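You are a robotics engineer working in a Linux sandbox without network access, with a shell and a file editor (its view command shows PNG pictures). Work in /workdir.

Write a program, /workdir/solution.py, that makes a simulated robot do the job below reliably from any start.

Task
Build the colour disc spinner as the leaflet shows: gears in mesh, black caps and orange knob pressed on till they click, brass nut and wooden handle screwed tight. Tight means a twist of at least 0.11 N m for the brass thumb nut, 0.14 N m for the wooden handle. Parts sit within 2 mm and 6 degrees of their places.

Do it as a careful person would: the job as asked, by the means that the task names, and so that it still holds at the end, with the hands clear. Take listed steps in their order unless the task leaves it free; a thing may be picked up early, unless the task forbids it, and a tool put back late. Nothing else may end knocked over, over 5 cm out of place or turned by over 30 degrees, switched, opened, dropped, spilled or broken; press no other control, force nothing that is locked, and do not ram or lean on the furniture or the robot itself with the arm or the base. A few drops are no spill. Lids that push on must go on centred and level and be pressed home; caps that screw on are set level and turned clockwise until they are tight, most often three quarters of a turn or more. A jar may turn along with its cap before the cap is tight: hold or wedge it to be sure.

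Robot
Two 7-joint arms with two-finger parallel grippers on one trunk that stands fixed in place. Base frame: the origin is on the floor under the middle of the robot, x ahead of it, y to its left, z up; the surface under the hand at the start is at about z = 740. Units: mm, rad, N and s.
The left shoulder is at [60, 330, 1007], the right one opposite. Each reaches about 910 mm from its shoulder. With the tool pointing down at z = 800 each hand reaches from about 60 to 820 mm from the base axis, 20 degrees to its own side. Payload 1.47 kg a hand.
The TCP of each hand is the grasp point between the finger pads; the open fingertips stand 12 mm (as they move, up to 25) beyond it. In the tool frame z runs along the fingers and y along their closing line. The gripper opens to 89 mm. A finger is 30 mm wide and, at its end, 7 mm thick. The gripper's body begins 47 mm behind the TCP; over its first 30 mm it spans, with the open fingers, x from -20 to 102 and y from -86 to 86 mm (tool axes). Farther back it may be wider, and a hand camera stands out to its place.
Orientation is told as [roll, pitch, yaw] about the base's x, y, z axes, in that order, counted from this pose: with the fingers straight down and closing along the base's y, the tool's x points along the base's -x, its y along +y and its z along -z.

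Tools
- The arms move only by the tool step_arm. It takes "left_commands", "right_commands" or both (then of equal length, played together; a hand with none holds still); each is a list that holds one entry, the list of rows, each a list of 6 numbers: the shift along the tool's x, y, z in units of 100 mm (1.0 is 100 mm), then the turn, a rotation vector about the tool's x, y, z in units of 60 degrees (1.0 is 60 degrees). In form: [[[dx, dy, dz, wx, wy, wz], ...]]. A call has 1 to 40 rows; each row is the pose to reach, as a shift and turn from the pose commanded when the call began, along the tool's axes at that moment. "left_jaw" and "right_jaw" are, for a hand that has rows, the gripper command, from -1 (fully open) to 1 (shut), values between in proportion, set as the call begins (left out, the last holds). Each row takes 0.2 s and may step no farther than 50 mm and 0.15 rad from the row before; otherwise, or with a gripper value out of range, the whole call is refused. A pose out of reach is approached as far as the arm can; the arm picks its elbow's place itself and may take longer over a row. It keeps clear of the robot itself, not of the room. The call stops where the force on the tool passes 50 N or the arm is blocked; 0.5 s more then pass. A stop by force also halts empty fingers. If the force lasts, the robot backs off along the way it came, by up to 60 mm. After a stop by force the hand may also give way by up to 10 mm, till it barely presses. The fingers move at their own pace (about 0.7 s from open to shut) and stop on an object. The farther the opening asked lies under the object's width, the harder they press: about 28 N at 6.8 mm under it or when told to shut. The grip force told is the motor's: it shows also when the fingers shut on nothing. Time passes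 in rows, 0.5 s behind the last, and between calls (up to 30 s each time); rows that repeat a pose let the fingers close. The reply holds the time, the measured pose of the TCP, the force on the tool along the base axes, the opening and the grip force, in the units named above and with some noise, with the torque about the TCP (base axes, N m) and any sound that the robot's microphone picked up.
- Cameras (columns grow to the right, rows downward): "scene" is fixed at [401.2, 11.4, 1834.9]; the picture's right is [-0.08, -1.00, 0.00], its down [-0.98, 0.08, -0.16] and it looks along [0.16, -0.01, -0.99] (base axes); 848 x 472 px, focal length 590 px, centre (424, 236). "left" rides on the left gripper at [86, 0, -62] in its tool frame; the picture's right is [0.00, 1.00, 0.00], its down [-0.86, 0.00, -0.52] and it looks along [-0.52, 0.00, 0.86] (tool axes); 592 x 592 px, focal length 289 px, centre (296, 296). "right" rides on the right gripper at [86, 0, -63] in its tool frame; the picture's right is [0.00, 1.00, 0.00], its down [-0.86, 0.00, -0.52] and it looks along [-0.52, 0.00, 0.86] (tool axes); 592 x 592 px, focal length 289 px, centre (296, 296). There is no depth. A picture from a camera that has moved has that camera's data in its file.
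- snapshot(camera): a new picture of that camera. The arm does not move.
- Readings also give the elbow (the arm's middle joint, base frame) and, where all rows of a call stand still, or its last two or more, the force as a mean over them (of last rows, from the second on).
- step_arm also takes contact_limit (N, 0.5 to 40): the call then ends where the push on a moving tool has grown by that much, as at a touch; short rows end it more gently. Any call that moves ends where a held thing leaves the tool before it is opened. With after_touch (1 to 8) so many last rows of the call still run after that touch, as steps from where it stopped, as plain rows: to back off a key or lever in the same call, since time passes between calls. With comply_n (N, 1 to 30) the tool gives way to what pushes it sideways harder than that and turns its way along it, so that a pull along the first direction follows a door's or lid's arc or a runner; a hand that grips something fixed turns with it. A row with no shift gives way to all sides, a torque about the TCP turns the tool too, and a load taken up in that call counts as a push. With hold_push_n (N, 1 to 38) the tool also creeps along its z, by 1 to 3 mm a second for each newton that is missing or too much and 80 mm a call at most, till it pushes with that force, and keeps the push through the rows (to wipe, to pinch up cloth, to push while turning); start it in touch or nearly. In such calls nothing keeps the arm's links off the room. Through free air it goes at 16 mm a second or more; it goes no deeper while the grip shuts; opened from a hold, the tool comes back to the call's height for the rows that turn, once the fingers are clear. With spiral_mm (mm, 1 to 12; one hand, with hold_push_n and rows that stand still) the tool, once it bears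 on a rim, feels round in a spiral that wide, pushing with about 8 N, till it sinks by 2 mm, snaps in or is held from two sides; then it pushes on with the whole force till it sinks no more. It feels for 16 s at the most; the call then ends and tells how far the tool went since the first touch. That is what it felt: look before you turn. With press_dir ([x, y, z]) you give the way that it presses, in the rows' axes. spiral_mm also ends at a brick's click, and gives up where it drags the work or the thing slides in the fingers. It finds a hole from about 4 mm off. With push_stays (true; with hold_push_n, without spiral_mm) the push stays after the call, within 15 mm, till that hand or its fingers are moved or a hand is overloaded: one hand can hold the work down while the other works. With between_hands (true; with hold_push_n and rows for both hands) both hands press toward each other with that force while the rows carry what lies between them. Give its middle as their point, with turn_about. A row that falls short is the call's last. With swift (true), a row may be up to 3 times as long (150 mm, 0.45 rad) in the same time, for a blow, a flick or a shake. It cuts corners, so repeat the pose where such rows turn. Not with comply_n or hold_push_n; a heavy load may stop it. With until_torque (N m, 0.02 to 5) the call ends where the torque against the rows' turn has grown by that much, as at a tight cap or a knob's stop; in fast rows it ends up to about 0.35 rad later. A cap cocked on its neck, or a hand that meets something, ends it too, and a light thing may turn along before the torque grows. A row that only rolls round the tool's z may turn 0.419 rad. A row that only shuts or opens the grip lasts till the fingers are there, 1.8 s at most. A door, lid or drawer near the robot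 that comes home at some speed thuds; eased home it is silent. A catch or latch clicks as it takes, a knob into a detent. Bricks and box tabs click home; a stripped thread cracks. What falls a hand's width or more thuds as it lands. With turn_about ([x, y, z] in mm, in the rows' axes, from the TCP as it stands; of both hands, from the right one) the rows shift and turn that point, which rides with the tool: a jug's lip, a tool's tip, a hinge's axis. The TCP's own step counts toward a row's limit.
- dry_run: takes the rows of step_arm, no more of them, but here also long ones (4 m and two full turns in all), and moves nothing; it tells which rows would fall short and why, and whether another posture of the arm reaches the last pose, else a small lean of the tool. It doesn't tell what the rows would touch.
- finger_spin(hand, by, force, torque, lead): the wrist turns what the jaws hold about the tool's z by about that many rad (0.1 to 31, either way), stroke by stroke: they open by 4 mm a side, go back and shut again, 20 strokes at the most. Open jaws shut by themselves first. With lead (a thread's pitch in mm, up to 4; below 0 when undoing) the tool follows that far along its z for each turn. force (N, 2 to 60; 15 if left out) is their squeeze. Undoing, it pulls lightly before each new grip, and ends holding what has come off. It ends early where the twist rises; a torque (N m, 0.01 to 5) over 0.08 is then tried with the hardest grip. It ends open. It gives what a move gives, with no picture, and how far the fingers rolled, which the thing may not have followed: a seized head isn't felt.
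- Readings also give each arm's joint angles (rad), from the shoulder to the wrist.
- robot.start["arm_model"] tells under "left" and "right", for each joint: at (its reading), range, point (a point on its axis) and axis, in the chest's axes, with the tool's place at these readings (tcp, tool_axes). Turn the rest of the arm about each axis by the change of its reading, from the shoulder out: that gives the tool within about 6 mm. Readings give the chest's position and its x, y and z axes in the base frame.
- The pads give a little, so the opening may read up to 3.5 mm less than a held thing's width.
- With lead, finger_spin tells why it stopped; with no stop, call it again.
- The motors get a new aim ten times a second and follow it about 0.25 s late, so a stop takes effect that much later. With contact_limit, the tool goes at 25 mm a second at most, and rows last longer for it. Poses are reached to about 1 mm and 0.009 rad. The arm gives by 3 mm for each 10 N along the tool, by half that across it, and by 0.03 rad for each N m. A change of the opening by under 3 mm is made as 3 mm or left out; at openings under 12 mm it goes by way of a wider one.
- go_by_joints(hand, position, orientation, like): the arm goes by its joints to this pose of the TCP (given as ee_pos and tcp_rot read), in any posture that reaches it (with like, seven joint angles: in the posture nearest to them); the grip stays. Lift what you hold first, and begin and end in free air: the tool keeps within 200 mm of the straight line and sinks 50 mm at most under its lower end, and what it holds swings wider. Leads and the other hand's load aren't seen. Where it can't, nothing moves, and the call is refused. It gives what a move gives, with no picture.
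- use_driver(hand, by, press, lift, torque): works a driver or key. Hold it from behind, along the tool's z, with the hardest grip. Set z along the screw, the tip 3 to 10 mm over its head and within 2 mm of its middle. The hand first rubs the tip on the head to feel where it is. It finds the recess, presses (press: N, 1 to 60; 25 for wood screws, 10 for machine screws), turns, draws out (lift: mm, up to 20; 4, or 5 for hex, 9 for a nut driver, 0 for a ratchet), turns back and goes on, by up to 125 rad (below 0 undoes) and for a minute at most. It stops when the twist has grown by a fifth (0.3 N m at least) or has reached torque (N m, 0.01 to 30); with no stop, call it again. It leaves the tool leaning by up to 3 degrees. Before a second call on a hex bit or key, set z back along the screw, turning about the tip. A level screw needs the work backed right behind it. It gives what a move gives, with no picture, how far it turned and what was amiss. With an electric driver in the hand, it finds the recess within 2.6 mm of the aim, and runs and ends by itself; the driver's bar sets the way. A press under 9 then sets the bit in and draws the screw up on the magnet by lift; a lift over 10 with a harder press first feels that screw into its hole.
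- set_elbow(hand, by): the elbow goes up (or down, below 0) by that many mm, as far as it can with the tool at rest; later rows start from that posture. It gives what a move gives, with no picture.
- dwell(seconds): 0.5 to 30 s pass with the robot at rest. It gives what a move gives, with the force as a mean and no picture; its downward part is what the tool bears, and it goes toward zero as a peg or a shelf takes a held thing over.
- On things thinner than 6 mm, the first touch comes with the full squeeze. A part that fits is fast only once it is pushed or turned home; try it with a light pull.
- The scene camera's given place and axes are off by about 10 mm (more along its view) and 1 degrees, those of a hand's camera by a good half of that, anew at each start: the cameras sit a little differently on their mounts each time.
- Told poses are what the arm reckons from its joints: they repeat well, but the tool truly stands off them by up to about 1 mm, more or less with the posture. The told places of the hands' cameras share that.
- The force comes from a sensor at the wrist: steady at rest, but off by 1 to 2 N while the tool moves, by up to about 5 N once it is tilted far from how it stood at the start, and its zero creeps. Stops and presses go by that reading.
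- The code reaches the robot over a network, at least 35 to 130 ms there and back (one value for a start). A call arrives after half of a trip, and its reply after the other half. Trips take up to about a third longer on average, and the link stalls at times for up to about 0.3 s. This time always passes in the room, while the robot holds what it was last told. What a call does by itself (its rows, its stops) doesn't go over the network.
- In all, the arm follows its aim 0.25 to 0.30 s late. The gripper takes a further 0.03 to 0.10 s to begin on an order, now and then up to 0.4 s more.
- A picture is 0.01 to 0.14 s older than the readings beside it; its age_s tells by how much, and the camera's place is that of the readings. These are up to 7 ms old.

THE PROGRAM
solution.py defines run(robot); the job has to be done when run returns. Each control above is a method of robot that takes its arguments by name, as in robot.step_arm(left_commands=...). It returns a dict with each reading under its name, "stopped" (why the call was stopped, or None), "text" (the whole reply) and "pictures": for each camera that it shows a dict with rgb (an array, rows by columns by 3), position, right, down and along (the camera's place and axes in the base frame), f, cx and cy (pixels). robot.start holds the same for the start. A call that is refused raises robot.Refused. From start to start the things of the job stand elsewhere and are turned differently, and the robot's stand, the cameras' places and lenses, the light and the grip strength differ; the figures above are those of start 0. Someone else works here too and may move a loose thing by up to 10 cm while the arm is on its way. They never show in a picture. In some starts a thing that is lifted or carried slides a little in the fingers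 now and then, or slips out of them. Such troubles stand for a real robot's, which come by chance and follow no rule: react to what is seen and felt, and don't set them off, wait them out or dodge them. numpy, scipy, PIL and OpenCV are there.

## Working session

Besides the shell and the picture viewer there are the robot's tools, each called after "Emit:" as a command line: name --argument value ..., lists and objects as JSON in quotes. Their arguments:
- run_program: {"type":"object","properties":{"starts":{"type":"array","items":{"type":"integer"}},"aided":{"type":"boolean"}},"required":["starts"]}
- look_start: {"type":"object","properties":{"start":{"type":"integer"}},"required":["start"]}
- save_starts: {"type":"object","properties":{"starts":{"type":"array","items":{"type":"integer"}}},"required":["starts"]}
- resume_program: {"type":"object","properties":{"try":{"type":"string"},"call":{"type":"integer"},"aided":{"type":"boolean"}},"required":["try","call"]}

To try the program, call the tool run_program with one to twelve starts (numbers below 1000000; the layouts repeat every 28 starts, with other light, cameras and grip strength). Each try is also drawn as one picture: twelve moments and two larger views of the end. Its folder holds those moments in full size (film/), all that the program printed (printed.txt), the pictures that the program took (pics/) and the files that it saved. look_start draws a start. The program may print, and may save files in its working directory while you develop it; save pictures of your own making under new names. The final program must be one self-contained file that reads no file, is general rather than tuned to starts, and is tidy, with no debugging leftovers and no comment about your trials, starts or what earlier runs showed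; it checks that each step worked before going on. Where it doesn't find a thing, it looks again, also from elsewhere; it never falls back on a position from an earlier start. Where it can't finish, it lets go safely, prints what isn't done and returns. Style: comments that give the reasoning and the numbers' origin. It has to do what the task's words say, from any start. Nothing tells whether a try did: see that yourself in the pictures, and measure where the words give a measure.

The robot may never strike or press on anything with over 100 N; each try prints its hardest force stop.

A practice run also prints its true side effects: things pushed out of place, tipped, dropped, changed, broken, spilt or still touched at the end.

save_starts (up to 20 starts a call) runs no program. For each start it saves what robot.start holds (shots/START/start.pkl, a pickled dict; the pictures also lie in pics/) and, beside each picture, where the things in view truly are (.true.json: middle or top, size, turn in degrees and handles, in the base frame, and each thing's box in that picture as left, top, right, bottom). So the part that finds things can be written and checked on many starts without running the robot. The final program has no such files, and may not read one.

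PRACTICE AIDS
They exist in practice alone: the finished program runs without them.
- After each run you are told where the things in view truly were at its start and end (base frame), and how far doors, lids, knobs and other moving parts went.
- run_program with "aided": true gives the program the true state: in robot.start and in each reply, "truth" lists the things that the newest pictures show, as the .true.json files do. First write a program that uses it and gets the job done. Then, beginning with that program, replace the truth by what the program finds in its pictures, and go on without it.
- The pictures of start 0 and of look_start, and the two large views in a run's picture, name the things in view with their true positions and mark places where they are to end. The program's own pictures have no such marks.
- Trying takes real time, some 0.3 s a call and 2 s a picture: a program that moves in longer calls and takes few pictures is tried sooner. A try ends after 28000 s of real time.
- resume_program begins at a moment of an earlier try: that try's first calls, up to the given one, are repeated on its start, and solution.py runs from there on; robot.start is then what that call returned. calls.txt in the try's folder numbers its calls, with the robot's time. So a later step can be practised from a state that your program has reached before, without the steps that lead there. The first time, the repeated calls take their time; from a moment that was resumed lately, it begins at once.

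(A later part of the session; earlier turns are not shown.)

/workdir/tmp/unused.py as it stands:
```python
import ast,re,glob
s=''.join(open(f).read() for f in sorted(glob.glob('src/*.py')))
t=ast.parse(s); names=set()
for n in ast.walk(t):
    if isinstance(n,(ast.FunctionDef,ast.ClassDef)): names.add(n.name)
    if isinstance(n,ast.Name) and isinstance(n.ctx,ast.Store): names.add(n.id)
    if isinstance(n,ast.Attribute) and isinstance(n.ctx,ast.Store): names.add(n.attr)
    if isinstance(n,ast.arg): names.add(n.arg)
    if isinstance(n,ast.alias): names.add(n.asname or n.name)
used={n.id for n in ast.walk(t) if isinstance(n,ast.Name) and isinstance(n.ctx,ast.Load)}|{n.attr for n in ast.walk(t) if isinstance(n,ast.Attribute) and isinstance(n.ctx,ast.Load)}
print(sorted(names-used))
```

```bash
cd /workdir; cp -r src tmp/src_v4; sed -n 1,330p src/80_job.py
```

```text
# ---------------------------------------------------------------------------------------------
# The job
# ---------------------------------------------------------------------------------------------

# The leaflet's steps: the part, its pin (None: the crank pin), and the height of its underside
# over the base's when it is home.
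STEPS = [(HANDLE, STUD, PLATE), (GREY, AXLE1, PLATE), (WHITE, AXLE2, PLATE), (WHITE, AXLE3, PLATE),
         (YELLOW, AXLE2, 32), (GREEN, AXLE3, 32), (RED, AXLE1, 42), (CAP, AXLE1, 63),
         (CAP, AXLE2, 63), (KNOB, None, 50.5), (DISC, AXLE3, 79.5), (NUT, AXLE3, 95)]
PIN_NAMES = {STUD: "the stud", AXLE1: "the first axle", AXLE2: "the middle axle",
             AXLE3: "the long axle", None: "the crank pin"}
# Pitch (M8 and M6 threads) and the twist to reach: some 40 % over what the task calls tight.
THREADS = {HANDLE: (1.25, 0.2), NUT: (1.0, 0.16)}
MATES = {GREEN: YELLOW, RED: YELLOW, KNOB: RED, DISC: GREEN}    # whose turn a part has to follow


def upright(grip, spot, yaw, spin=None, period=0.0):
    """The tool pose, near this yaw, that holds a part upright with its underside at a spot and,
    if given, with the part's own yaw at spin (give or take its period)."""
    R = attitude(yaw)
    R = turn(swing(R @ grip.axis, UP)) @ R
    if spin is not None:
        R = turn(UP * wrap(spin - bearing(R @ grip.R[:, 0]), period)) @ R
    return Pose(spot - R @ grip.p, R)


class Job(Bench):
    def __init__(self, robot):
        super().__init__(robot)
        self.failed = []         # tool poses of the present step that did not work
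        self.staged = []         # where it set parts down; after three times, others are tried
        self.pushed = []         # where boards or the tray stood before each push
        self.placed = None       # (hand, part, fast): let go at its pin, and not yet checked

    # ---- Taking hold and letting go ----

    def close_on(self, hand, part, pose, hold):
        """Goes down to a grasp, shuts the fingers and checks that the part is between them."""
        if hand.move(pose, step=4, contact_limit=5):
            short = norm(hand.pose.p - pose.p)
            if short > 2:
                raise Trouble(f"the fingers met something {short:.0f} mm short of the grasp")
            hand.shift(0.7 * UP)
        hand.set_gap(0)
        gap = hand.gap
        if abs(gap - hold.width) > 3.5:
            hand.set_gap(min(max(gap, hold.width) + 6, WIDE))
            raise Trouble(f"the fingers shut to {gap:.0f} mm instead of {hold.width:.0f} mm")
        grip = hold.grip.shifted(hand.pose.local(pose.p) * (1, 0, 1))
        hand.part, hand.hold = part, Hold(grip, hold.width, hold.lean, hold.cost)
        self.things.remove(part)
        part.mounted, part.tries = False, 0

    @contextmanager
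    def trying(self, pose):
        """Notes a pose at which there was trouble, so that the next try takes another."""
        try:
            yield
        except Trouble:
            self.failed.append(pose)
            raise

    def let_go(self, hand, spare=14):
        """Opens the fingers and notes the part where the hand left it."""
        part, hold = hand.part, hand.hold
        part.pose, hand.part = hand.pose @ hold.grip, None
        self.things.append(part)
        hand.set_gap(min(hold.width + spare, WIDE))
        return part

    def stand_down(self, hand, pose, floor=CRUISE):
        """Lowers what the hand carries till the table takes it, at about this pose."""
        self.fly(hand, pose.shifted(30 * UP), floor=floor)
        hand.move(pose.shifted(-8 * UP), step=2.5, contact_limit=3)
        self.check_grip(hand)
        part = self.let_go(hand)
        self.rise(hand, (part.pose @ part.kind.shape.hull)[:, 2].max() - TABLE + 20)

    @staticmethod
    def check_grip(hand):
        if hand.lost_it:
            raise Trouble("it slipped out of the fingers")

    # ---- The base ----

    def carry_base(self):
        """Brings the base to the bare strip in front of the robot, where both hands reach it at
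        any yaw. It is taken by its two short axles, which flank its middle."""
        hand = self.holder or self.take_base()
        cloud = part_cloud(BASE, Pose([0, 0, 0]))
        # As far from the table's edge as leaves 60 mm for the fingers behind it.
        places = [Pose([x, 0, TABLE], turn(UP * np.pi / 2)) for x in (400, 385, 370, 345, 320, 295)]
        place = max(places, key=lambda p: clearance(p.shifted((60, 0, 3)), cloud, self.things, 3))
        self.stand_down(hand, place @ hand.hold.grip.inverse(), floor=0)
        self.base.pose = Pose(at_height(self.base.pose.p, TABLE), turn(UP * self.base.pose.yaw))
        if not self.refit_base([hand.look()], reach=9):
            self.stale = True

    def take_base(self):
        base, width = self.base, AXLE2 - AXLE1 + 10
        # With the fingertips 43 mm up, the gripper's links pass over the long axle.
        middle = vec((AXLE1 + AXLE2) / 2, 0, 43 + pad_end(width))
        grips = [Pose(middle, attitude(yaw)).inverse() for yaw in (np.pi / 2, -np.pi / 2)]

        def merit(hand, grip):
            pose = base.pose @ grip.inverse()
            return (100 * (hand.reaches(pose) and hand.reaches(pose.shifted(45 * UP)))
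                    + clearance(pose, hand_cloud(85), self.besides(base), 25)
                    - hand.strain(pose)[0] / 50 - hand.strain(pose)[1]
                    - 10 * repeats(pose, self.failed))

        hand, grip = max(((h, g) for h in self.hands for g in grips), key=lambda way: merit(*way))
        with self.trying(base.pose @ grip.inverse()):
            self.fly(hand, (base.pose @ grip.inverse()).shifted(45 * UP), 85)
            if not self.refit_base([hand.look()], reach=6):
                self.stale = True
                raise Trouble("it isn't where it was")
            pose = base.pose @ grip.inverse()
            hand.move(pose.shifted(35 * UP))
            self.close_on(hand, base, pose, Hold(grip, width, None, 0))
        hand.shift(35 * UP, step=7)                   # clear of the boards and of what lies flat
        self.check_grip(hand)
        return hand

    # ---- Loose parts ----

    def pick(self, part):
        """Takes a loose part in the best way there is; False if there is none."""
        hands = self.hands_for(part.middle)
        part.tries += 1
        if part.tries > 4:
            self.refute(part, f"what looks like it at {part.middle.round()} can't be taken")
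        self.inspect(hands[0], part)
        for hand in hands:
            if grasp := choose_grasp(hand, part, self.things, self.failed):
                with self.trying(grasp[0]):
                    self.take(hand, part, *grasp)
                hand.shift(45 * retreat(grasp[0]), step=10)
                self.check_grip(hand)
                return True
        return False

    def take(self, hand, part, pose, hold, gap):
        back = retreat(pose)
        if part.kind.period:     # the hold doesn't say where the teeth are
            hold = Hold(pose.inverse() @ part.pose, hold.width, hold.lean, hold.cost)
        self.fly(hand, pose.shifted(45 * back), gap)
        others = in_front(self.besides(part), part.middle)
        seen = refine(part.kind, part.pose, [hand.look()], others, part.propped)
        shift = seen.middle - part.middle
        if seen.score < 0.2 or norm(shift) > 4:
            raise Trouble("it doesn't look as expected from over the grasp")
        if not part.propped:     # else one picture can't tell a shift from a rise
            pose = pose.shifted(flat(shift))
        hand.move(pose.shifted(35 * back))
        self.close_on(hand, part, pose, hold)

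    def stage(self, hand, aside=0):
        """Sets a part down on the bare table, stood up or turned, to be taken anew. The fingers
        point toward the robot's middle, which keeps the wrist off the table and off its stops.
        aside: how much farther out to put a part whose turn hasn't come."""
        kind, grip = hand.part.kind, hand.hold.grip
        R = attitude(80 * DEG * hand.side, hand.hold.lean)
        cloud = self.cloud(hand, hand.hold.width + 14)
        offset = at_height(R @ (grip @ kind.middle), (grip @ kind.shape.hull @ R[2]).min())
        spots = [vec(x, (y + aside) * hand.side, TABLE)
                 for y in (260, 310, 360) for x in (370, 325, 280)]
        # To stand a lying part up, the hand needs room for its camera beyond the part's top.
        room = 155 if abs(R[2] @ grip.axis) < 0.7 else 90

        def merit(spot):
            pose = Pose(spot - offset, R)
            return (min([room] + [t.distance(spot + 8 * UP) for t in self.things]) / 6
                    + clearance(pose.shifted(15 * UP), cloud, self.things, 12)
                    - 4 * repeats(pose, self.failed)
                    - 4 * sum(norm(spot - used) < 1 for used in self.staged[2:]))

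        self.staged.append(max(spots, key=merit))
        pose = Pose(self.staged[-1] - offset, R)
        with self.trying(pose):
            self.stand_down(hand, pose)

    def make_room(self, part):
        """Clears away a thing that keeps the fingers from a part, if possible one whose going
        frees it: another part is taken up, a board or the tray is pushed aside."""
        hand, hull = self.hands_for(part.middle)[0], part.pose @ part.kind.shape.hull

        def movable(thing):
            if thing.kind in (BOARD, TRAY):
                return thing.outside(part.middle) > -10 and self.leeway(thing) > 8
            return (thing.kind in KIT and not thing.mounted
                    and choose_grasp(hand, thing, self.things))

        around = [t for t in self.besides(part) if t.distance(hull).min() < 25]
        blockers = [t for t in around if movable(t)]
        if not blockers:
            shirts = [t for t in around if t.kind is SHIRT]
            if not shirts:
                self.refute(part, "the fingers can't get at it")
            return self.things.remove(shirts[0])      # its outline is unsure, and cloth gives way
        blocker = min(blockers, key=lambda t: (not choose_grasp(hand, part, self.besides(t)),
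                                               -self.leeway(t), t.distance(hull).min()))
        if blocker.kind not in KIT:
            self.push_away(hand, blocker, part.middle)
        elif not self.pick(blocker):
            raise Trouble(f"the {blocker.kind.name} is in the way")
        return None

    def leeway(self, slab):
        """How far a board or the tray may be pushed next. All its pushes, three at most, stay well
        under the 50 mm that the task allows."""
        moved = [d for p in self.pushed if (d := norm(slab.pose.p - p)) < 60]
        return min(22, 42 - max(moved, default=0)) * (len(moved) < 3)

    def push_away(self, hand, slab, spot):
        """Pushes a board or the tray away from a spot, with shut fingers on the edge that faces
        it. Fingers that lean away from the shoulder reach farther."""
        local, halves = slab.pose.local(spot), slab.kind.footprint[:2]
        i = np.argmax(np.abs(local[:2]) - halves)
        out, along = slab.pose.R[:, i] * np.sign(local[i]), slab.pose.R[:, 1 - i]
        edge = slab.pose.p + out * halves[i] + UP * (slab.kind.height - 9)
        cloud, leans = hand_cloud(0), heading(hand.azimuth(edge) - np.pi / 2) * DEG
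        axes = [turn(leans * lean) @ attitude(bearing(along) + yaw)
                for lean in (0, 10, 20) for yaw in (0, np.pi)]
        poses = [Pose(edge + out * away + along * aside - R[:, 2] * pad_end(0), R)
                 for aside in range(-80, 81, 10) for away in (12, 15, 18) for R in axes]

        def merit(pose):         # things count singly, as the soft cloth may have to be brushed
            if not hand.reaches(pose.shifted(45 * UP)):
                return -np.inf
            room = sum(clearance(pose, cloud, [t], 3) for t in near(self.things, edge, 200))
            swept = clearance(pose.shifted(-26 * out), cloud, self.besides(slab), 0)
            return (room + swept / 10 - norm(pose.p - edge) / 60 - angle_between(pose.axis, -UP)
                    - 2 * repeats(pose, self.failed))

        pose = max(poses, key=merit)
        way = min(slab.distance(pose @ points).min() for points in cloud) + self.leeway(slab)
        with self.trying(pose):
            self.fly(hand, pose.shifted(45 * UP), 0)
            if hand.move(pose, step=3, contact_limit=5) and hand.pose.p[2] > pose.p[2] + 4:
                raise Trouble(f"the fingers don't fit beside the {slab.kind.name}")
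        self.pushed.append(slab.pose.p)
        self.stale = True
        hand.shift(-way * out, step=3, contact_limit=15)
        hand.shift(3 * out)
        self.rise(hand, CRUISE)

    # ---- Mounting ----

    def part(self, kind):
        return next(t for t in self.mounted if t.kind is kind)

    def pin(self, x):
        """The top of a pin."""
        if x is None:
            return self.part(RED).pose @ vec(CRANK, 0, 22)
        return self.base.pose @ vec(x, 0, TOP[x])

    def spin(self, kind):
        """The yaw at which a part drops into its mate; None if any will do. Gears mesh when, on
        the line between their axles, one is as far past a tooth as the other is short of a gap."""
        if kind is DISC:
            return self.part(GREEN).pose.yaw
        if kind not in (GREEN, RED):
            return None
        toward = self.base.pose.yaw + np.pi * (kind is RED)
        (mate_teeth, mate_phase), (own_teeth, own_phase) = (
            ((24, 0), (12, np.pi / 12)) if kind is GREEN else ((12, np.pi / 12), (30, 0)))
        past = (toward - self.part(YELLOW).pose.yaw - mate_phase) * mate_teeth
        return toward + np.pi - own_phase + (past - np.pi) / own_teeth

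    def over_pin(self, hand, x, z, yaw):
        kind = hand.part.kind
        return upright(hand.hold.grip, at_height(self.pin(x), z), yaw, self.spin(kind), kind.period)

    def lookout(self, hand, x, yaw):
        """A pose near a pin from which the camera sees its top past the part in the hand."""
        pose = self.over_pin(hand, x, self.pin(x)[2] + 14, yaw)
        pose = pose.shifted(-flat(pose.R[:, 0]) * min(hand.part.kind.footprint[:2]))
        while clearance(pose, self.cloud(hand), self.things, 10) < 10:
            pose = pose.shifted(5 * UP)
        return pose

    def choose_yaw(self, hand, x, z):
        """The hand's yaw that leaves the most room around a pin, with its last joint well off its
        stops. The crank is to point across the base, away from the caps and the handle; its pin
        shows best from outside, against the gear's face."""
        kind, cloud = hand.part.kind, hand_cloud(round(hand.hold.width + 10))
        around = near(self.things, self.pin(x), 200)

        def merit(yaw):
            pose = self.over_pin(hand, x, z + 3, yaw)
            crank = (pose @ hand.hold.grip if kind is not KNOB else self.part(RED).pose).R[:, 0]
            return (clearance(pose, cloud, around, 8) - 100 * (not hand.reaches(pose))
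                    - hand.strain(pose)[1] - 2 * repeats(pose, self.failed)
                    - 5 * abs(crank @ self.base.pose.R[:, 0]) * (kind is RED)
                    - 3 * angle_between(crank, pose.R[:, 0]) * (kind is KNOB))

        return max(np.arange(0, 360, 12) * DEG, key=merit)

    def refit_grip(self, hand, view):
        """Finds how the part sits in the fingers now. One picture tells distance poorly, so only
        its shift across the line of sight counts. Half a millimetre of that can be the grasp's
        error to the side; the rest is a slide along the pads, where its weight pulls."""
        kind, hold = hand.part.kind, hand.hold
        held, pivot, closing = view.tool @ hold.grip, UP * (kind.grip_to - 4), view.tool.R[:, 1]
        sight = unit(held @ pivot - view.camera.p)
        across = unit(np.cross(closing, sight))
        spins = [held.turned(held.axis * a * DEG) for a in ((0, -3, 3) if kind.period else (0,))]
        found = search(kind.shape, spins, grid((16, 3, 0), 0.7)[:, :2] @ [UP, sight], [view])
        free = 0.05 if kind.period else 1e-3
        result = max((fit(kind.shape, pose, [view], [2, 0.2, 2, free, 0.004, free], (2, 1.5, 1), (),
                          np.c_[across, closing, sight], pivot) for pose in spins + found),
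                     key=lambda f: f.score)
        if result.score < 0.25:
            hold.give_up()
            raise Trouble("it doesn't sit in the fingers as it was taken")
        seen, side = result.pose @ pivot - held @ pivot, unit(flat(across))
        aside = side * np.clip((seen @ across) * (across @ side), -0.5, 0.5)
        rise = (seen - aside) @ across / across[2]
        spare = pad_end(hold.width) - (hold.grip @ (UP * kind.grip_to))[2] - 5
        hold.grip = view.tool.inverse() @ result.pose.shifted(
            aside + rise * UP + closing * (seen @ closing) - seen)
        if not -max(spare, 2.5) < rise < 2.5:         # the pads should keep 5 mm of it
            hold.give_up()
            raise Trouble(f"it has slid by {abs(rise):.0f} mm in the fingers")

    def refit_mounted(self, part, view, others, heights):
```

```bash
cd /workdir; sed -n 331,620p src/80_job.py
```

```text
        """Fits the height and turn of a part on its pin. heights: the rises to try."""
        kind = part.kind
        pitch = TWINS.get(kind, (kind.period, 1))[0]
        spins = np.arange(-pitch / 2, pitch / 2 + 1e-6, 1.2 / kind.footprint[0])
        starts = [part.pose.turned(UP * a) for a in spins]
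        found = search(kind.shape, starts, np.outer(heights, UP), [view], 2, others, kind.colours)
        spread = [0.3, 0.3, 2 if len(heights) > 1 else 0.1, 0.005, 0.005, 0.1]
        result = max((fit(kind.shape, pose, [view], spread, others=others)
                      for pose in found), key=lambda f: f.score)
        result.pose = untwin(kind, result.pose, [view], others)
        return result

    def aim_at(self, hand, x, yaw):
        """Sees the part, the pin and the part's mate in one picture, so that the errors of the
        arm and the camera mostly cancel."""
        kind, expected = hand.part.kind, self.pin(x)
        self.fly(hand, self.lookout(hand, x, yaw))
        self.check_grip(hand)
        view = hand.look()
        self.refit_grip(hand, view)
        held = [(kind.shape, view.tool @ hand.hold.grip)]
        if not self.refit_base([view], held, 4.5):
            hand.hold.give_up()
            self.stale = True
            raise Trouble("the base isn't where it was")
        if kind in MATES:
            mate = self.part(MATES[kind])
            others = in_front(self.besides(mate), mate.middle) + held
            result = self.refit_mounted(mate, view, others, [0])
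            if result.score < 0.25 or kind is KNOB and not find_crank(result.pose, [view], others):
                raise Trouble(f"the {mate.kind.name} isn't seen well enough")
            mate.pose = result.pose
        if norm(self.pin(x) - expected) > 10:
            raise Trouble("its pin has moved")

    def slide_on(self, hand, x, yaw, z, near_enough):
        """Lowers the part along its pin till its underside is at z. Bores leave 0.2 mm of play and
        the arm lands 0.5 mm off, so where the part catches on an edge, the hand rubs it round in
        widening circles under a push of 4 N, which is too light to drag the base."""
        for radius in (0.6, 1.1, 1.6, 2.1, None):
            lack = (hand.pose @ hand.hold.grip).p[2] - z
            hand.shift(-(lack + 2) * UP, step=2.5, contact_limit=3)
            height = (hand.pose @ hand.hold.grip).p[2]
            if height - z < near_enough or hand.lost_it:
                return
            if radius is None:
                raise Trouble(f"it catches {height - z:.0f} mm over its place")
            centred = self.over_pin(hand, x, height, yaw)
            twist = radius / 12 * bool(hand.part.kind.period)       # for teeth and the square
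            rub = [centred.turned(UP * twist * np.sin(2 * a), self.pin(x))
                   .shifted(radius * heading(a)) for a in np.arange(13) * np.pi / 6]
            hand.play(rub + [centred], hold_push_n=4)

    def press(self, hand, clicks):
        """Presses a cap or the knob home, and tells whether it clicked. The pads hold it up to
        about 20 N; for more the shut fingers press on its top."""
        for force in (10, 15):
            if self.link.clicks == clicks:
                hand.play([hand.aim] * 7, hold_push_n=force)
        part = self.let_go(hand, 10)
        if self.link.clicks == clicks:
            top = part.pose @ (UP * part.kind.height)
            self.rise(hand, top[2] - TABLE + 12)
            hand.move(Pose(top + UP * (pad_end(0) + 6), hand.aim.R), 0)
            hand.set_gap(0)
            hand.shift(-15 * UP, step=2, contact_limit=3)
            for force in (20, 32):
                if self.link.clicks == clicks:
                    hand.play([hand.aim] * 8, hold_push_n=force)
        return self.link.clicks > clicks

    def screw(self, hand):
        """Turns the handle or the nut clockwise, and tells whether the wrist felt the twist that
        makes it tight. A call turns it by some 18 rad, and the nut needs 37."""
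        lead, torque = THREADS[hand.part.kind]
        self.things.append(hand.part)                 # the strokes end open
        hand.part = None
        for _ in range(5):
            stopped = hand.use("finger_spin", by=28, force=15, torque=torque, lead=lead)
            if "torque asked for" in stopped or "hold nothing" in stopped:
                break
        hand.set_gap(hand.hold.width + 14)
        return "torque asked for" in stopped

    def fasten(self, hand, x, seat, clicks):
        """Screws, presses or just leaves a part that is down on its pin, and goes up from it."""
        part = hand.part
        if hand.lost_it or not part.kind.bore:
            self.let_go(hand, 10)
            fast = not part.kind.bore or self.link.clicks > clicks
        else:
            part.pose = hand.pose @ hand.hold.grip
            fast = self.screw(hand) if part.kind in THREADS else self.press(hand, clicks)
        part.pose = Pose(at_height(self.pin(x), TABLE + seat), turn(UP * part.pose.yaw))
        part.mounted, self.placed = True, (hand, part, fast)
        self.rise(hand, max(self.pin(x)[2] - TABLE + 8, seat + part.kind.height + 15))

    def mount(self, hand, x, seat):
        kind, hold, clicks = hand.part.kind, hand.hold, self.link.clicks
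        hold.tries += 1
        if hold.tries > 2:       # it may be upside down, or sit askew where that doesn't show
            return hold.give_up()
        # The long axle would meet the gripper's body, 47 mm behind the TCP, before a short spacer
        # is down. That is let go a little higher, and slides the rest by itself.
        low = max(TABLE + seat, self.pin(x)[2] + 6 - 47 - hold.grip.p[2])
        yaw = self.choose_yaw(hand, x, low)
        with self.trying(self.over_pin(hand, x, low, yaw)):
            self.aim_at(hand, x, yaw)
            top, height = self.pin(x)[2], (hand.aim @ hold.grip).p[2]
            hand.move(self.over_pin(hand, x, max(height, top + 10), yaw), step=20)
            hand.move(self.over_pin(hand, x, top + 3, yaw), step=8)
            self.check_grip(hand)
            # A thread takes hold soon after the pin's tip; a click is the last millimetre.
            self.slide_on(hand, x, yaw, low,
                          top - low - 3 if kind in THREADS else 3 if kind.bore else 2)
        return self.fasten(hand, x, seat, clicks)

    def confirm(self, x, seat):
        """Tells whether the part that was let go last is on its pin, down on its seat and fast.
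        One that is there but not home is taken off again."""
        hand, part, fast = self.placed
        kind, yaw, sights = part.kind, swing_and_yaw(hand.aim.R)[1], []
        if fast and kind in (CAP, KNOB):              # it clicks nowhere but home
            self.placed = None
            return True
        for aside in (0, 100, -100):
            view = self.look_at(hand, part.middle, kind.footprint[0], yaw + aside * DEG)
            if not self.refit_base([view], reach=9):
                self.stale = True
                raise Trouble("the base isn't where it was")
            part.pose = Pose(at_height(self.pin(x), self.base.pose.p[2] + seat), part.pose.R)
            rises = np.arange(-1, self.pin(x)[2] - part.pose.p[2] + 3)
            others = in_front(self.besides(part), part.middle)
            result = self.refit_mounted(part, view, others, rises)
            high = result.pose.p[2] - part.pose.p[2]
            if result.score > (0.45 if kind.deck else 0.25):    # wheels score 0.7, others 0.4
                sights.append((abs(high), result.pose))
                if abs(high) < 1.3:
                    break
        self.placed = None
        if not sights and not (fast and kind.bore):
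            self.things.remove(part)
            self.stale = True
            raise Trouble(f"it isn't to be seen on {PIN_NAMES[x]}")
        high, pose = min(sights, key=lambda sight: sight[0], default=(0, part.pose))
        if fast and high < 2:
            part.pose = Pose(part.pose.p, turn(UP * pose.yaw))
            return True
        part.pose, self.placed = pose, (hand, part, fast)
        print(f"{kind.name}: it sits {high:.1f} mm high" + " and isn't fast" * (not fast))
        self.take_off(hand, part, x, seat)
        return False

    def take_off(self, hand, part, x, seat):
        """Draws a part off its pin for another try. If a light pull doesn't free it, it has taken
        hold after all, and is driven home from there."""
        grasp = choose_grasp(hand, part, self.things, self.failed)
        if not grasp:
            raise Trouble("the fingers can't get at it")
        with self.trying(grasp[0]):
            self.take(hand, part, *grasp)
        self.placed = None
        if hand.shift(6 * UP, step=2, contact_limit=4):
            hand.shift(-10 * UP, step=2, contact_limit=3)
            self.fasten(hand, x, seat, -1)
        else:
            self.rise(hand, TOP[AXLE3] + 10)

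    # ---- Going through the steps ----

    def attempt(self, name, action):
        """Repeats an action till it reports that its step is done. After any trouble, which
        includes a fit that breaks down on too little data (ValueError), the hands go straight up,
        and the next round starts from what is then known."""
        self.failed, self.refuted, self.staged, troubles = [], [], [], 0
        for _ in range(80):
            try:
                if action():
                    return
            except (Trouble, ValueError) as trouble:
                print(f"{name}: {trouble}")
                troubles += 1
                self.recover()
                if troubles >= 20:
                    break
        raise Trouble(f"{name} could not be done")

    def recover(self):
        """Lifts the hands. A part that was lost is first sought right under where it fell."""
        for hand in self.hands:
            if hand.part and hand.lost_it:
                pose = hand.pose @ hand.hold.grip
                hand.part.pose = Pose(at_height(pose.p, TABLE), turn(UP * pose.yaw))
                self.things.append(hand.part)
                hand.part, self.stale = None, True
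            self.rise(hand, TOP[AXLE3] + 10)

    @property
    def holder(self):
        return next((hand for hand in self.hands if hand.part), None)

    def ready_base(self):
        """One round of work on the first step: find the base, or bring it near."""
        if self.stale and not self.holder:
            self.survey()
        elif self.holder or self.base.pose.p[0] > 430:
            self.carry_base()
        else:
            return True
        return False

    def advance(self, kind, x, seat):
        """One round of work on a step: find the part, take it, turn it the right way up, mount it
        or check it."""
        hand = self.holder
        if hand and hand.part.kind is not kind:       # it was only in the way
            hand.hold.give_up()
            self.stage(hand, aside=190)
        elif hand and hand.hold.lean is not None:
            self.stage(hand)
        elif hand:
            self.mount(hand, x, seat)
        elif self.stale or not (self.placed or self.loose(kind)):
            self.survey(None if self.placed else kind)
            if not (self.placed or self.loose(kind)):
                raise Trouble("it is nowhere to be seen")
        elif self.placed:
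            return self.confirm(x, seat)
        else:
            part = min(self.loose(kind), key=lambda t: (t.score < FAIR, t.middle[0]))
            if not self.pick(part):
                self.make_room(part)
        return False

    def leave(self):
        """Sets down what is still held, and takes the hands away."""
        hand = self.holder
        if hand and hand.part is self.base:
            hand.shift(-(lowest(hand.aim, self.cloud(hand)) + 5) * UP, step=3, contact_limit=4)
            self.let_go(hand)
        elif hand:
            hand.hold.give_up()
            self.stage(hand)
        for hand in self.hands:
            self.rise(hand, TOP[AXLE3] + 20)
        for hand in self.hands:
            self.park(hand)

    def look_over(self):
        """Takes the hands to where they see the spinner from both ends, well clear of it. Gives
        the parts that should show from there and don't."""
        views = []
        for hand in self.hands:
            self.travel(hand, Pose(at_height(self.base.pose.p, 900) + 270 * hand.side * Y,
                                   attitude(-90 * DEG * hand.side, 10 * DEG)), WIDE)
            views.append(hand.look())
        self.refit_base(views)
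        return [part for part in self.mounted if not self.shows(part, views)]

    def shows(self, part, views):
        """Whether a part is where it was mounted. Parts in view score 0.25 or more; the
        spacers are mostly hidden under their gears."""
        shape, others = part.kind.shape, in_front(self.besides(part), part.middle)
        in_view = sum(len(shape.edges(part.pose, view, others)[0]) for view in views) > 40
        spread = [0.5, 0.5, 0.5, 0.01, 0.01, 0.1]
        return not in_view or fit(shape, part.pose, views, spread, others=others).score > 0.2


def run(robot):
    job = Job(robot)
    to_do = [("base", job.ready_base)]
    to_do += [(f"{step[0].name} on {PIN_NAMES[step[1]]}", partial(job.advance, *step))
              for step in STEPS]
    try:
        for hand in job.hands:
            hand.untwist()
        while to_do:
            job.attempt(*to_do[0])
            to_do.pop(0)
    except Trouble as trouble:
        print(f"Stopped: {trouble}. Not done: {', '.join(name for name, _ in to_do)}.")
    try:
        job.leave()
        if not to_do:
            unseen = ", ".join(part.kind.name for part in job.look_over())
            print(f"Not to be seen in its place: {unseen}." if unseen else "The spinner is built.")
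    except Trouble as trouble:
        print(f"The hands could not be put away: {trouble}")
```

```bash
cd /workdir; cat src/*.py > solution.py; python -m py_compile solution.py; awk 'length>100' solution.py; python3 tmp/unused.py; grep -n "open(\|pickle\|truth\|start0\|DEV" solution.py; cp solution.py tmp/solution_v4_clean.py; wc solution.py
```

```text
['_', '__matmul__', 'run']
  2305  15324 115385 solution.py
```

Emit:
run_program --starts '[209,210,211,212,213,214,215,216,217]'

```text
start 209: the program ran to its end; ended at 1004 s after 417 calls; force stops 0; side effects: none; picture: runs/034_start209/film.png
truly, at the start (base frame, mm): spinner base middle [622.0, 85.0, 793.0], turned 11.0 degrees; short white spacer middle [617.0, 346.0, 761.0], turned 22.0 degrees; short white spacer middle [556.0, 327.0, 750.0], turned 89.0 degrees; tall grey spacer middle [593.0, 391.0, 766.0], turned 91.0 degrees; yellow double gear middle [728.0, 281.0, 771.0], turned -91.0 degrees; green pinion middle [618.0, 267.0, 787.0], turned -91.0 degrees; red crank gear middle [751.0, 392.0, 767.0], turned -1.0 degrees; rainbow disc middle [709.0, -174.0, 763.0], turned 4.0 degrees; black axle cap middle [606.0, -150.0, 763.0], turned 45.0 degrees; black axle cap middle [581.0, -190.0, 763.0], turned 178.0 degrees; orange crank knob middle [794.0, -283.0, 764.0], turned -155.0 degrees; brass thumb nut middle [614.0, -300.0, 763.0], turned -61.0 degrees; wooden handle middle [676.0, -269.0, 769.0], turned -14.0 degrees; disc parts board middle [685.0, -198.0, 748.0], turned -87.0 degrees
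truly, at the end (base frame, mm): spinner base middle [399.0, 0.0, 793.0], turned 90.0 degrees; short white spacer middle [400.0, 83.0, 767.0], turned -38.0 degrees; yellow double gear middle [400.0, 28.0, 787.0], turned -140.0 degrees; green pinion middle [399.0, 82.0, 803.0], turned -138.0 degrees; red crank gear middle [399.0, -35.0, 793.0], turned 1.0 degrees; rainbow disc middle [399.0, 82.0, 827.0], turned 42.0 degrees; black axle cap middle [399.0, 28.0, 810.0], turned 90.0 degrees; black axle cap middle [399.0, -35.0, 810.0], turned -130.0 degrees; orange crank knob middle [367.0, -35.0, 805.0], turned 55.0 degrees; brass thumb nut middle [400.0, 83.0, 843.0], turned -13.0 degrees; wooden handle middle [399.0, -122.0, 800.0], turned -66.0 degrees; gear parts board middle [678.0, 341.0, 748.0], turned -91.0 degrees; disc parts board middle [685.0, -198.0, 748.0], turned -87.0 degrees; blue cloth middle [661.0, -459.0, 766.0], its own corners [[783.0, -455.0, 745.0], [675.0, -495.0, 745.0], [540.0, -485.0, 764.0], [673.0, -465.0, 792.0]], 20% lying open; grey tray middle [685.0, -485.0, 752.0], turned 180.0 degrees
base: the left hand was stopped on its way: stopped in row 8 (left hand): the held thing left the tool; the commanded pose is now the measured one
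The spinner is built.

start 210: the program ran to its end; ended at 1060 s after 453 calls; force stops 0; side effects: none; picture: runs/034_start210/film.png
truly, at the start (base frame, mm): spinner base middle [611.0, 148.0, 793.0], turned -167.0 degrees; short white spacer middle [480.0, 457.0, 745.0], turned 110.0 degrees; short white spacer middle [668.0, 469.0, 761.0], turned 22.0 degrees; tall grey spacer middle [733.0, 428.0, 766.0], turned 115.0 degrees; yellow double gear middle [721.0, 342.0, 771.0], turned -161.0 degrees; green pinion middle [636.0, 291.0, 787.0], turned -171.0 degrees; red crank gear middle [591.0, 494.0, 767.0], turned -179.0 degrees; rainbow disc middle [673.0, -146.0, 763.0], turned -87.0 degrees; black axle cap middle [628.0, -245.0, 763.0], turned -107.0 degrees; black axle cap middle [685.0, -235.0, 763.0], turned 169.0 degrees; orange crank knob middle [656.0, -294.0, 764.0], turned 104.0 degrees; brass thumb nut middle [522.0, -82.0, 763.0], turned -73.0 degrees; wooden handle middle [701.0, -294.0, 769.0], turned -172.0 degrees; gear parts board middle [630.0, 388.0, 748.0], turned -90.0 degrees; disc parts board middle [635.0, -188.0, 748.0], turned -87.0 degrees; blue cloth middle [611.0, -409.0, 766.0], its own corners [[733.0, -405.0, 745.0], [625.0, -445.0, 745.0], [490.0, -435.0, 764.0], [623.0, -415.0, 792.0]], 20% lying open
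truly, at the end (base frame, mm): spinner base middle [320.0, 1.0, 793.0], turned 96.0 degrees; short white spacer middle [311.0, 83.0, 767.0], turned -46.0 degrees; yellow double gear middle [317.0, 29.0, 787.0], turned 158.0 degrees; green pinion middle [311.0, 83.0, 803.0], turned -174.0 degrees; red crank gear middle [324.0, -34.0, 793.0], turned -2.0 degrees; rainbow disc middle [311.0, 83.0, 827.0], turned 7.0 degrees; black axle cap middle [324.0, -34.0, 810.0], turned -70.0 degrees; black axle cap middle [317.0, 29.0, 810.0], turned -99.0 degrees; orange crank knob middle [292.0, -33.0, 805.0], turned -176.0 degrees; brass thumb nut middle [311.0, 83.0, 843.0], turned -9.0 degrees; wooden handle middle [333.0, -120.0, 800.0], turned -93.0 degrees; blue cloth middle [611.0, -409.0, 766.0], its own corners [[733.0, -405.0, 745.0], [625.0, -445.0, 745.0], [490.0, -435.0, 764.0], [623.0, -415.0, 792.0]], 20% lying open; disc parts board middle [635.0, -188.0, 748.0], turned -87.0 degrees; gear parts board middle [630.0, 388.0, 748.0], turned -90.0 degrees; grey tray middle [635.0, -435.0, 752.0], turned 180.0 degrees
base: the left hand was stopped on its way: stopped in row 26 (left hand): the held thing left the tool; the commanded pose is now the measured one
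red crank gear on the first axle: it slipped out of the fingers
orange knob on the crank pin: the right hand was stopped on its way: stopped in row 17 (right hand): the held thing left the tool; the commanded pose is now the measured one
The spinner is built.

start 211: the program ran to its end; ended at 1114 s after 454 calls; force stops 0; side effects: none; picture: runs/034_start211/film.png
truly, at the start (base frame, mm): spinner base middle [633.0, 71.0, 793.0], turned 4.0 degrees; short white spacer middle [579.0, 205.0, 761.0], turned -96.0 degrees; short white spacer middle [816.0, 364.0, 745.0], turned 169.0 degrees; tall grey spacer middle [556.0, 401.0, 750.0], turned -117.0 degrees; yellow double gear middle [722.0, 216.0, 771.0], turned -91.0 degrees; green pinion middle [608.0, 261.0, 787.0], turned 96.0 degrees; red crank gear middle [720.0, 331.0, 767.0], turned -91.0 degrees; rainbow disc middle [720.0, -248.0, 763.0], turned -90.0 degrees; black axle cap middle [661.0, -138.0, 749.0], turned 85.0 degrees; black axle cap middle [688.0, -343.0, 763.0], turned -179.0 degrees; orange crank knob middle [581.0, -318.0, 764.0], turned 95.0 degrees; brass thumb nut middle [773.0, -374.0, 763.0], turned -88.0 degrees; wooden handle middle [563.0, -138.0, 753.0], turned -65.0 degrees; gear parts board middle [674.0, 278.0, 748.0], turned -91.0 degrees
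truly, at the end (base frame, mm): spinner base middle [401.0, 1.0, 793.0], turned 90.0 degrees; short white spacer middle [401.0, 83.0, 767.0], turned -3.0 degrees; yellow double gear middle [401.0, 29.0, 787.0], turned -107.0 degrees; green pinion middle [401.0, 83.0, 803.0], turned 128.0 degrees; red crank gear middle [401.0, -34.0, 793.0], turned -1.0 degrees; rainbow disc middle [401.0, 83.0, 827.0], turned 38.0 degrees; black axle cap middle [401.0, -34.0, 810.0], turned 120.0 degrees; black axle cap middle [401.0, 29.0, 810.0], turned -98.0 degrees; orange crank knob middle [369.0, -34.0, 805.0], turned 69.0 degrees; brass thumb nut middle [401.0, 83.0, 843.0], turned -177.0 degrees; wooden handle middle [400.0, -121.0, 800.0], turned 157.0 degrees; gear parts board middle [674.0, 278.0, 748.0], turned -91.0 degrees; disc parts board middle [680.0, -288.0, 748.0], turned -90.0 degrees; blue cloth middle [661.0, -509.0, 766.0], its own corners [[783.0, -505.0, 745.0], [675.0, -545.0, 745.0], [540.0, -535.0, 764.0], [673.0, -515.0, 792.0]], 20% lying open; grey tray middle [685.0, -535.0, 752.0], turned 180.0 degrees; orange t-shirt middle [695.0, 555.0, 746.0], its own corners (two of the hem, then the upper outer ends) [[861.0, 679.0, 742.0], [529.0, 679.0, 742.0], [626.0, 576.0, 745.0], [764.0, 571.0, 745.0]], the middle of its top edge [695.0, 655.0, 746.0], 49% lying open
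tall grey spacer on the first axle: it isn't at [555. 401. 749.]
The spinner is built.

start 212: the program ran to its end; ended at 1024 s after 395 calls; force stops 0; side effects: none; picture: runs/034_start212/film.png
truly, at the start (base frame, mm): spinner base middle [652.0, -148.0, 793.0], turned 171.0 degrees; short white spacer middle [642.0, 253.0, 761.0], turned -36.0 degrees; short white spacer middle [657.0, 161.0, 761.0], turned -54.0 degrees; tall grey spacer middle [588.0, 256.0, 766.0], turned 115.0 degrees; yellow double gear middle [746.0, 82.0, 771.0], turned 56.0 degrees; green pinion middle [589.0, 137.0, 787.0], turned 105.0 degrees; red crank gear middle [778.0, 245.0, 767.0], turned -173.0 degrees; rainbow disc middle [692.0, -321.0, 763.0], turned -95.0 degrees; black axle cap middle [813.0, -360.0, 749.0], turned -59.0 degrees; black axle cap middle [599.0, -277.0, 763.0], turned 99.0 degrees; orange crank knob middle [783.0, -399.0, 764.0], turned -131.0 degrees; brass thumb nut middle [645.0, -483.0, 763.0], turned 46.0 degrees; wooden handle middle [737.0, -434.0, 769.0], turned 9.0 degrees; disc parts board middle [676.0, -385.0, 748.0], turned -87.0 degrees; orange t-shirt middle [695.0, 455.0, 746.0], its own corners (two of the hem, then the upper outer ends) [[861.0, 579.0, 742.0], [528.0, 579.0, 742.0], [626.0, 476.0, 745.0], [763.0, 472.0, 745.0]], the middle of its top edge [695.0, 555.0, 746.0], 49% lying open
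truly, at the end (base frame, mm): spinner base middle [398.0, 0.0, 793.0], turned 90.0 degrees; short white spacer middle [398.0, 82.0, 767.0], turned 14.0 degrees; yellow double gear middle [398.0, 28.0, 787.0], turned 67.0 degrees; green pinion middle [398.0, 82.0, 803.0], turned 43.0 degrees; red crank gear middle [398.0, -35.0, 793.0], turned -176.0 degrees; rainbow disc middle [398.0, 82.0, 827.0], turned -136.0 degrees; black axle cap middle [398.0, 28.0, 810.0], turned -173.0 degrees; black axle cap middle [398.0, -35.0, 810.0], turned 180.0 degrees; orange crank knob middle [430.0, -33.0, 805.0], turned -139.0 degrees; brass thumb nut middle [398.0, 82.0, 843.0], turned -172.0 degrees; wooden handle middle [399.0, -122.0, 800.0], turned -160.0 degrees; gear parts board middle [684.0, 186.0, 748.0], turned -95.0 degrees; disc parts board middle [676.0, -385.0, 748.0], turned -87.0 degrees; orange t-shirt middle [695.0, 455.0, 746.0], its own corners (two of the hem, then the upper outer ends) [[861.0, 579.0, 742.0], [528.0, 579.0, 742.0], [626.0, 476.0, 745.0], [763.0, 472.0, 745.0]], the middle of its top edge [695.0, 555.0, 746.0], 49% lying open
The spinner is built.

start 213: the program ran to its end; ended at 921 s after 359 calls; force stops 0; side effects: none; picture: runs/034_start213/film.png
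truly, at the start (base frame, mm): spinner base middle [655.0, 84.0, 793.0], turned -160.0 degrees; short white spacer middle [653.0, 433.0, 761.0], turned -118.0 degrees; short white spacer middle [669.0, 383.0, 761.0], turned 99.0 degrees; tall grey spacer middle [628.0, 350.0, 766.0], turned -126.0 degrees; yellow double gear middle [715.0, 268.0, 771.0], turned 57.0 degrees; green pinion middle [599.0, 420.0, 787.0], turned -47.0 degrees; red crank gear middle [791.0, 410.0, 767.0], turned 125.0 degrees; rainbow disc middle [711.0, -189.0, 763.0], turned -85.0 degrees; black axle cap middle [757.0, -333.0, 763.0], turned 142.0 degrees; black axle cap middle [571.0, -201.0, 763.0], turned 122.0 degrees; orange crank knob middle [572.0, -268.0, 764.0], turned -29.0 degrees; brass thumb nut middle [620.0, -217.0, 763.0], turned 61.0 degrees; wooden handle middle [668.0, -328.0, 769.0], turned 165.0 degrees; disc parts board middle [675.0, -232.0, 748.0], turned -85.0 degrees
truly, at the end (base frame, mm): spinner base middle [399.0, -2.0, 793.0], turned 90.0 degrees; short white spacer middle [398.0, 80.0, 767.0], turned 38.0 degrees; yellow double gear middle [399.0, 26.0, 787.0], turned 58.0 degrees; green pinion middle [398.0, 81.0, 803.0], turned -142.0 degrees; red crank gear middle [399.0, -37.0, 793.0], turned -6.0 degrees; rainbow disc middle [398.0, 81.0, 827.0], turned -51.0 degrees; black axle cap middle [398.0, 26.0, 810.0], turned -80.0 degrees; black axle cap middle [399.0, -37.0, 810.0], turned -156.0 degrees; orange crank knob middle [367.0, -33.0, 805.0], turned 56.0 degrees; brass thumb nut middle [398.0, 81.0, 843.0], turned 156.0 degrees; wooden handle middle [399.0, -124.0, 800.0], turned -37.0 degrees; disc parts board middle [675.0, -232.0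, 748.0], turned -85.0 degrees; gear parts board middle [693.0, 335.0, 748.0], turned -86.0 degrees; blue cloth middle [661.0, -459.0, 766.0], its own corners [[783.0, -455.0, 745.0], [675.0, -495.0, 745.0], [540.0, -485.0, 764.0], [673.0, -465.0, 792.0]], 20% lying open; grey tray middle [685.0, -485.0, 752.0], turned 180.0 degrees
The spinner is built.

start 214: the program ran to its end; ended at 987 s after 366 calls; force stops 0; side effects: none; picture: runs/034_start214/film.png
truly, at the start (base frame, mm): spinner base middle [659.0, 50.0, 793.0], turned -114.0 degrees; short white spacer middle [582.0, 445.0, 761.0], turned -75.0 degrees; short white spacer middle [530.0, 372.0, 745.0], turned 152.0 degrees; tall grey spacer middle [653.0, 314.0, 766.0], turned -159.0 degrees; yellow double gear middle [730.0, 278.0, 771.0], turned -90.0 degrees; green pinion middle [505.0, 275.0, 756.0], turned 89.0 degrees; red crank gear middle [705.0, 423.0, 767.0], turned 113.0 degrees; rainbow disc middle [720.0, -198.0, 763.0], turned -90.0 degrees; black axle cap middle [584.0, -250.0, 763.0], turned -74.0 degrees; black axle cap middle [768.0, -327.0, 763.0], turned -146.0 degrees; orange crank knob middle [589.0, -207.0, 764.0], turned -23.0 degrees; brass thumb nut middle [600.0, -322.0, 763.0], turned 35.0 degrees; wooden handle middle [640.0, -200.0, 769.0], turned 150.0 degrees; gear parts board middle [680.0, 338.0, 748.0], turned -90.0 degrees
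truly, at the end (base frame, mm): spinner base middle [400.0, 0.0, 793.0], turned 90.0 degrees; short white spacer middle [400.0, 82.0, 767.0], turned -103.0 degrees; yellow double gear middle [400.0, 28.0, 787.0], turned -148.0 degrees; green pinion middle [400.0, 83.0, 803.0], turned -69.0 degrees; red crank gear middle [399.0, -35.0, 793.0], turned -174.0 degrees; rainbow disc middle [401.0, 82.0, 827.0], turned -69.0 degrees; black axle cap middle [399.0, -35.0, 810.0], turned 22.0 degrees; black axle cap middle [400.0, 28.0, 810.0], turned -53.0 degrees; orange crank knob middle [431.0, -32.0, 805.0], turned 176.0 degrees; brass thumb nut middle [400.0, 83.0, 843.0], turned 67.0 degrees; wooden handle middle [399.0, -122.0, 800.0], turned -63.0 degrees; disc parts board middle [680.0, -238.0, 748.0], turned -90.0 degrees; gear parts board middle [680.0, 338.0, 748.0], turned -90.0 degrees; blue cloth middle [661.0, -458.0, 766.0], its own corners [[783.0, -455.0, 745.0], [675.0, -495.0, 745.0], [540.0, -485.0, 764.0], [673.0, -465.0, 792.0]], 20% lying open; grey tray middle [685.0, -485.0, 752.0], turned -180.0 degrees
The spinner is built.

start 215: the program ran to its end; ended at 1241 s after 495 calls; force stops 0; side effects: none; picture: runs/034_start215/film.png
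truly, at the start (base frame, mm): spinner base middle [569.0, 12.0, 793.0], turned 173.0 degrees; short white spacer middle [556.0, 369.0, 750.0], turned 2.0 degrees; short white spacer middle [513.0, 300.0, 750.0], turned -81.0 degrees; tall grey spacer middle [593.0, 309.0, 766.0], turned 46.0 degrees; yellow double gear middle [680.0, 178.0, 771.0], turned -90.0 degrees; green pinion middle [527.0, 146.0, 787.0], turned 51.0 degrees; red crank gear middle [675.0, 293.0, 767.0], turned -90.0 degrees; rainbow disc middle [691.0, -334.0, 763.0], turned 101.0 degrees; black axle cap middle [596.0, -346.0, 763.0], turned -6.0 degrees; black axle cap middle [638.0, -205.0, 747.0], turned -8.0 degrees; orange crank knob middle [560.0, -288.0, 764.0], turned 176.0 degrees; brass thumb nut middle [635.0, -447.0, 763.0], turned 50.0 degrees; wooden handle middle [553.0, -449.0, 769.0], turned -80.0 degrees; gear parts board middle [630.0, 238.0, 748.0], turned -90.0 degrees; disc parts board middle [637.0, -344.0, 748.0], turned -93.0 degrees
truly, at the end (base frame, mm): spinner base middle [384.0, 1.0, 793.0], turned 90.0 degrees; short white spacer middle [383.0, 83.0, 767.0], turned 38.0 degrees; yellow double gear middle [384.0, 29.0, 787.0], turned -87.0 degrees; green pinion middle [383.0, 84.0, 803.0], turned -31.0 degrees; red crank gear middle [384.0, -34.0, 793.0], turned -8.0 degrees; rainbow disc middle [383.0, 83.0, 827.0], turned -120.0 degrees; black axle cap middle [384.0, -34.0, 810.0], turned 61.0 degrees; black axle cap middle [384.0, 29.0, 810.0], turned 146.0 degrees; orange crank knob middle [353.0, -30.0, 805.0], turned -3.0 degrees; brass thumb nut middle [384.0, 84.0, 843.0], turned 145.0 degrees; wooden handle middle [385.0, -121.0, 800.0],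 turned -130.0 degrees; disc parts board middle [637.0, -344.0, 748.0], turned -93.0 degrees; gear parts board middle [651.0, 239.0, 748.0], turned -90.0 degrees; orange t-shirt middle [645.0, 505.0, 746.0], its own corners (two of the hem, then the upper outer ends) [[811.0, 629.0, 742.0], [478.0, 629.0, 742.0], [576.0, 526.0, 745.0], [713.0, 522.0, 745.0]], the middle of its top edge [645.0, 605.0, 746.0], 49% lying open; blue cloth middle [611.0, -558.0, 766.0], its own corners [[733.0, -555.0, 745.0], [626.0, -595.0, 745.0], [490.0, -585.0, 764.0], [623.0, -565.0, 792.0]], 20% lying open; grey tray middle [635.0, -585.0, 752.0], turned -180.0 degrees
wooden handle on the stud: it isn't at [ 552. -449.  769.]
The spinner is built.

start 216: the program ran to its end; ended at 1061 s after 414 calls; force stops 0; side effects: none; picture: runs/034_start216/film.png
truly, at the start (base frame, mm): spinner base middle [549.0, -50.0, 793.0], turned -101.0 degrees; short white spacer middle [581.0, 379.0, 745.0], turned -144.0 degrees; short white spacer middle [484.0, 178.0, 745.0], turned -3.0 degrees; tall grey spacer middle [486.0, 333.0, 750.0], turned 72.0 degrees; yellow double gear middle [680.0, 178.0, 771.0], turned -90.0 degrees; green pinion middle [548.0, 247.0, 787.0], turned -70.0 degrees; red crank gear middle [664.0, 314.0, 767.0], turned -64.0 degrees; rainbow disc middle [707.0, -285.0, 763.0], turned -90.0 degrees; black axle cap middle [672.0, -376.0, 763.0], turned -162.0 degrees; black axle cap middle [609.0, -363.0, 763.0], turned 80.0 degrees; orange crank knob middle [476.0, -374.0, 748.0], turned -20.0 degrees; brass thumb nut middle [592.0, -440.0, 763.0], turned -50.0 degrees; wooden handle middle [724.0, -410.0, 769.0], turned 93.0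 degrees; gear parts board middle [630.0, 238.0, 748.0], turned -90.0 degrees; disc parts board middle [630.0, -338.0, 748.0], turned -90.0 degrees
truly, at the end (base frame, mm): spinner base middle [384.0, 0.0, 793.0], turned 90.0 degrees; short white spacer middle [384.0, 82.0, 767.0], turned -91.0 degrees; yellow double gear middle [384.0, 28.0, 787.0], turned 174.0 degrees; green pinion middle [384.0, 82.0, 803.0], turned -144.0 degrees; red crank gear middle [384.0, -35.0, 793.0], turned 177.0 degrees; rainbow disc middle [385.0, 82.0, 827.0], turned -54.0 degrees; black axle cap middle [384.0, 28.0, 810.0], turned -54.0 degrees; black axle cap middle [384.0, -35.0, 810.0], turned -169.0 degrees; orange crank knob middle [415.0, -37.0, 805.0], turned -18.0 degrees; brass thumb nut middle [384.0, 83.0, 843.0], turned 16.0 degrees; wooden handle middle [384.0, -122.0, 800.0], turned -161.0 degrees; gear parts board middle [630.0, 238.0, 748.0], turned -90.0 degrees; disc parts board middle [630.0, -338.0, 748.0], turned -90.0 degrees; orange t-shirt middle [645.0, 505.0, 746.0], its own corners (two of the hem, then the upper outer ends) [[811.0, 629.0, 742.0], [478.0, 629.0, 742.0], [576.0, 526.0, 745.0], [713.0, 522.0, 745.0]], the middle of its top edge [645.0, 605.0, 746.0], 49% lying open; blue cloth middle [611.0, -558.0, 766.0], its own corners [[733.0, -555.0, 745.0], [626.0, -595.0, 745.0], [490.0, -585.0, 764.0], [623.0, -565.0, 792.0]], 20% lying open; grey tray middle [635.0, -585.0, 752.0], turned -180.0 degrees
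yellow double gear on the middle axle: the left hand was stopped on its way: stopped in row 7 (left hand): the held thing left the tool; the commanded pose is now the measured one
red crank gear on the first axle: it has slid by 6 mm in the fingers
The spinner is built.

start 217: the program ran to its end; ended at 1407 s after 572 calls; force stops 0; side effects: none; picture: runs/034_start217/film.png
truly, at the start (base frame, mm): spinner base middle [544.0, -48.0, 793.0], turned -54.0 degrees; short white spacer middle [545.0, 340.0, 761.0], turned 85.0 degrees; short white spacer middle [526.0, 290.0, 761.0], turned -154.0 degrees; tall grey spacer middle [607.0, 382.0, 750.0], turned 16.0 degrees; yellow double gear middle [680.0, 178.0, 771.0], turned -90.0 degrees; green pinion middle [543.0, 154.0, 787.0], turned -22.0 degrees; red crank gear middle [715.0, 327.0, 767.0], turned 50.0 degrees; rainbow disc middle [707.0, -295.0, 763.0], turned -98.0 degrees; black axle cap middle [558.0, -404.0, 763.0], turned -64.0 degrees; black axle cap middle [620.0, -377.0, 763.0], turned -168.0 degrees; orange crank knob middle [540.0, -301.0, 764.0], turned -45.0 degrees; brass thumb nut middle [691.0, -419.0, 763.0], turned -165.0 degrees; wooden handle middle [847.0, -426.0, 753.0], turned 155.0 degrees; gear parts board middle [630.0, 238.0, 748.0], turned -90.0 degrees; disc parts board middle [630.0, -338.0, 748.0], turned -90.0 degrees
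truly, at the end (base frame, mm): spinner base middle [383.0, 1.0, 793.0], turned 90.0 degrees; short white spacer middle [383.0, 84.0, 767.0], turned 73.0 degrees; yellow double gear middle [383.0, 30.0, 787.0], turned -134.0 degrees; green pinion middle [383.0, 84.0, 803.0], turned -89.0 degrees; red crank gear middle [383.0, -34.0, 793.0], turned -2.0 degrees; rainbow disc middle [384.0, 84.0, 827.0], turned 1.0 degrees; black axle cap middle [382.0, -34.0, 810.0], turned -7.0 degrees; black axle cap middle [383.0, 29.0, 810.0], turned -104.0 degrees; orange crank knob middle [351.0, -33.0, 805.0], turned -6.0 degrees; brass thumb nut middle [383.0, 84.0, 843.0], turned 58.0 degrees; wooden handle middle [382.0, -121.0, 800.0], turned 110.0 degrees; gear parts board middle [630.0, 238.0, 748.0], turned -90.0 degrees; disc parts board middle [630.0, -338.0, 748.0], turned -90.0 degrees; orange t-shirt middle [645.0, 505.0, 746.0], its own corners (two of the hem, then the upper outer ends) [[811.0, 629.0, 742.0], [478.0, 629.0, 742.0], [576.0, 526.0, 745.0], [713.0, 522.0, 745.0]], the middle of its top edge [645.0, 605.0, 746.0], 49% lying open; blue cloth middle [611.0, -558.0, 766.0], its own corners [[733.0, -555.0, 745.0], [626.0, -595.0, 745.0], [490.0, -585.0, 764.0], [623.0, -565.0, 792.0]], 20% lying open; grey tray middle [635.0, -585.0, 752.0], turned -180.0 degrees
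wooden handle on the stud: it isn't at [ 708. -464.  769.]
short white spacer on the middle axle: the left hand was stopped on its way: stopped in row 11 (left hand): the held thing left the tool; the commanded pose is now the measured one
orange knob on the crank pin: the right hand was stopped on its way: stopped in row 26 (right hand): the held thing left the tool; the commanded pose is now the measured one
The spinner is built.
```

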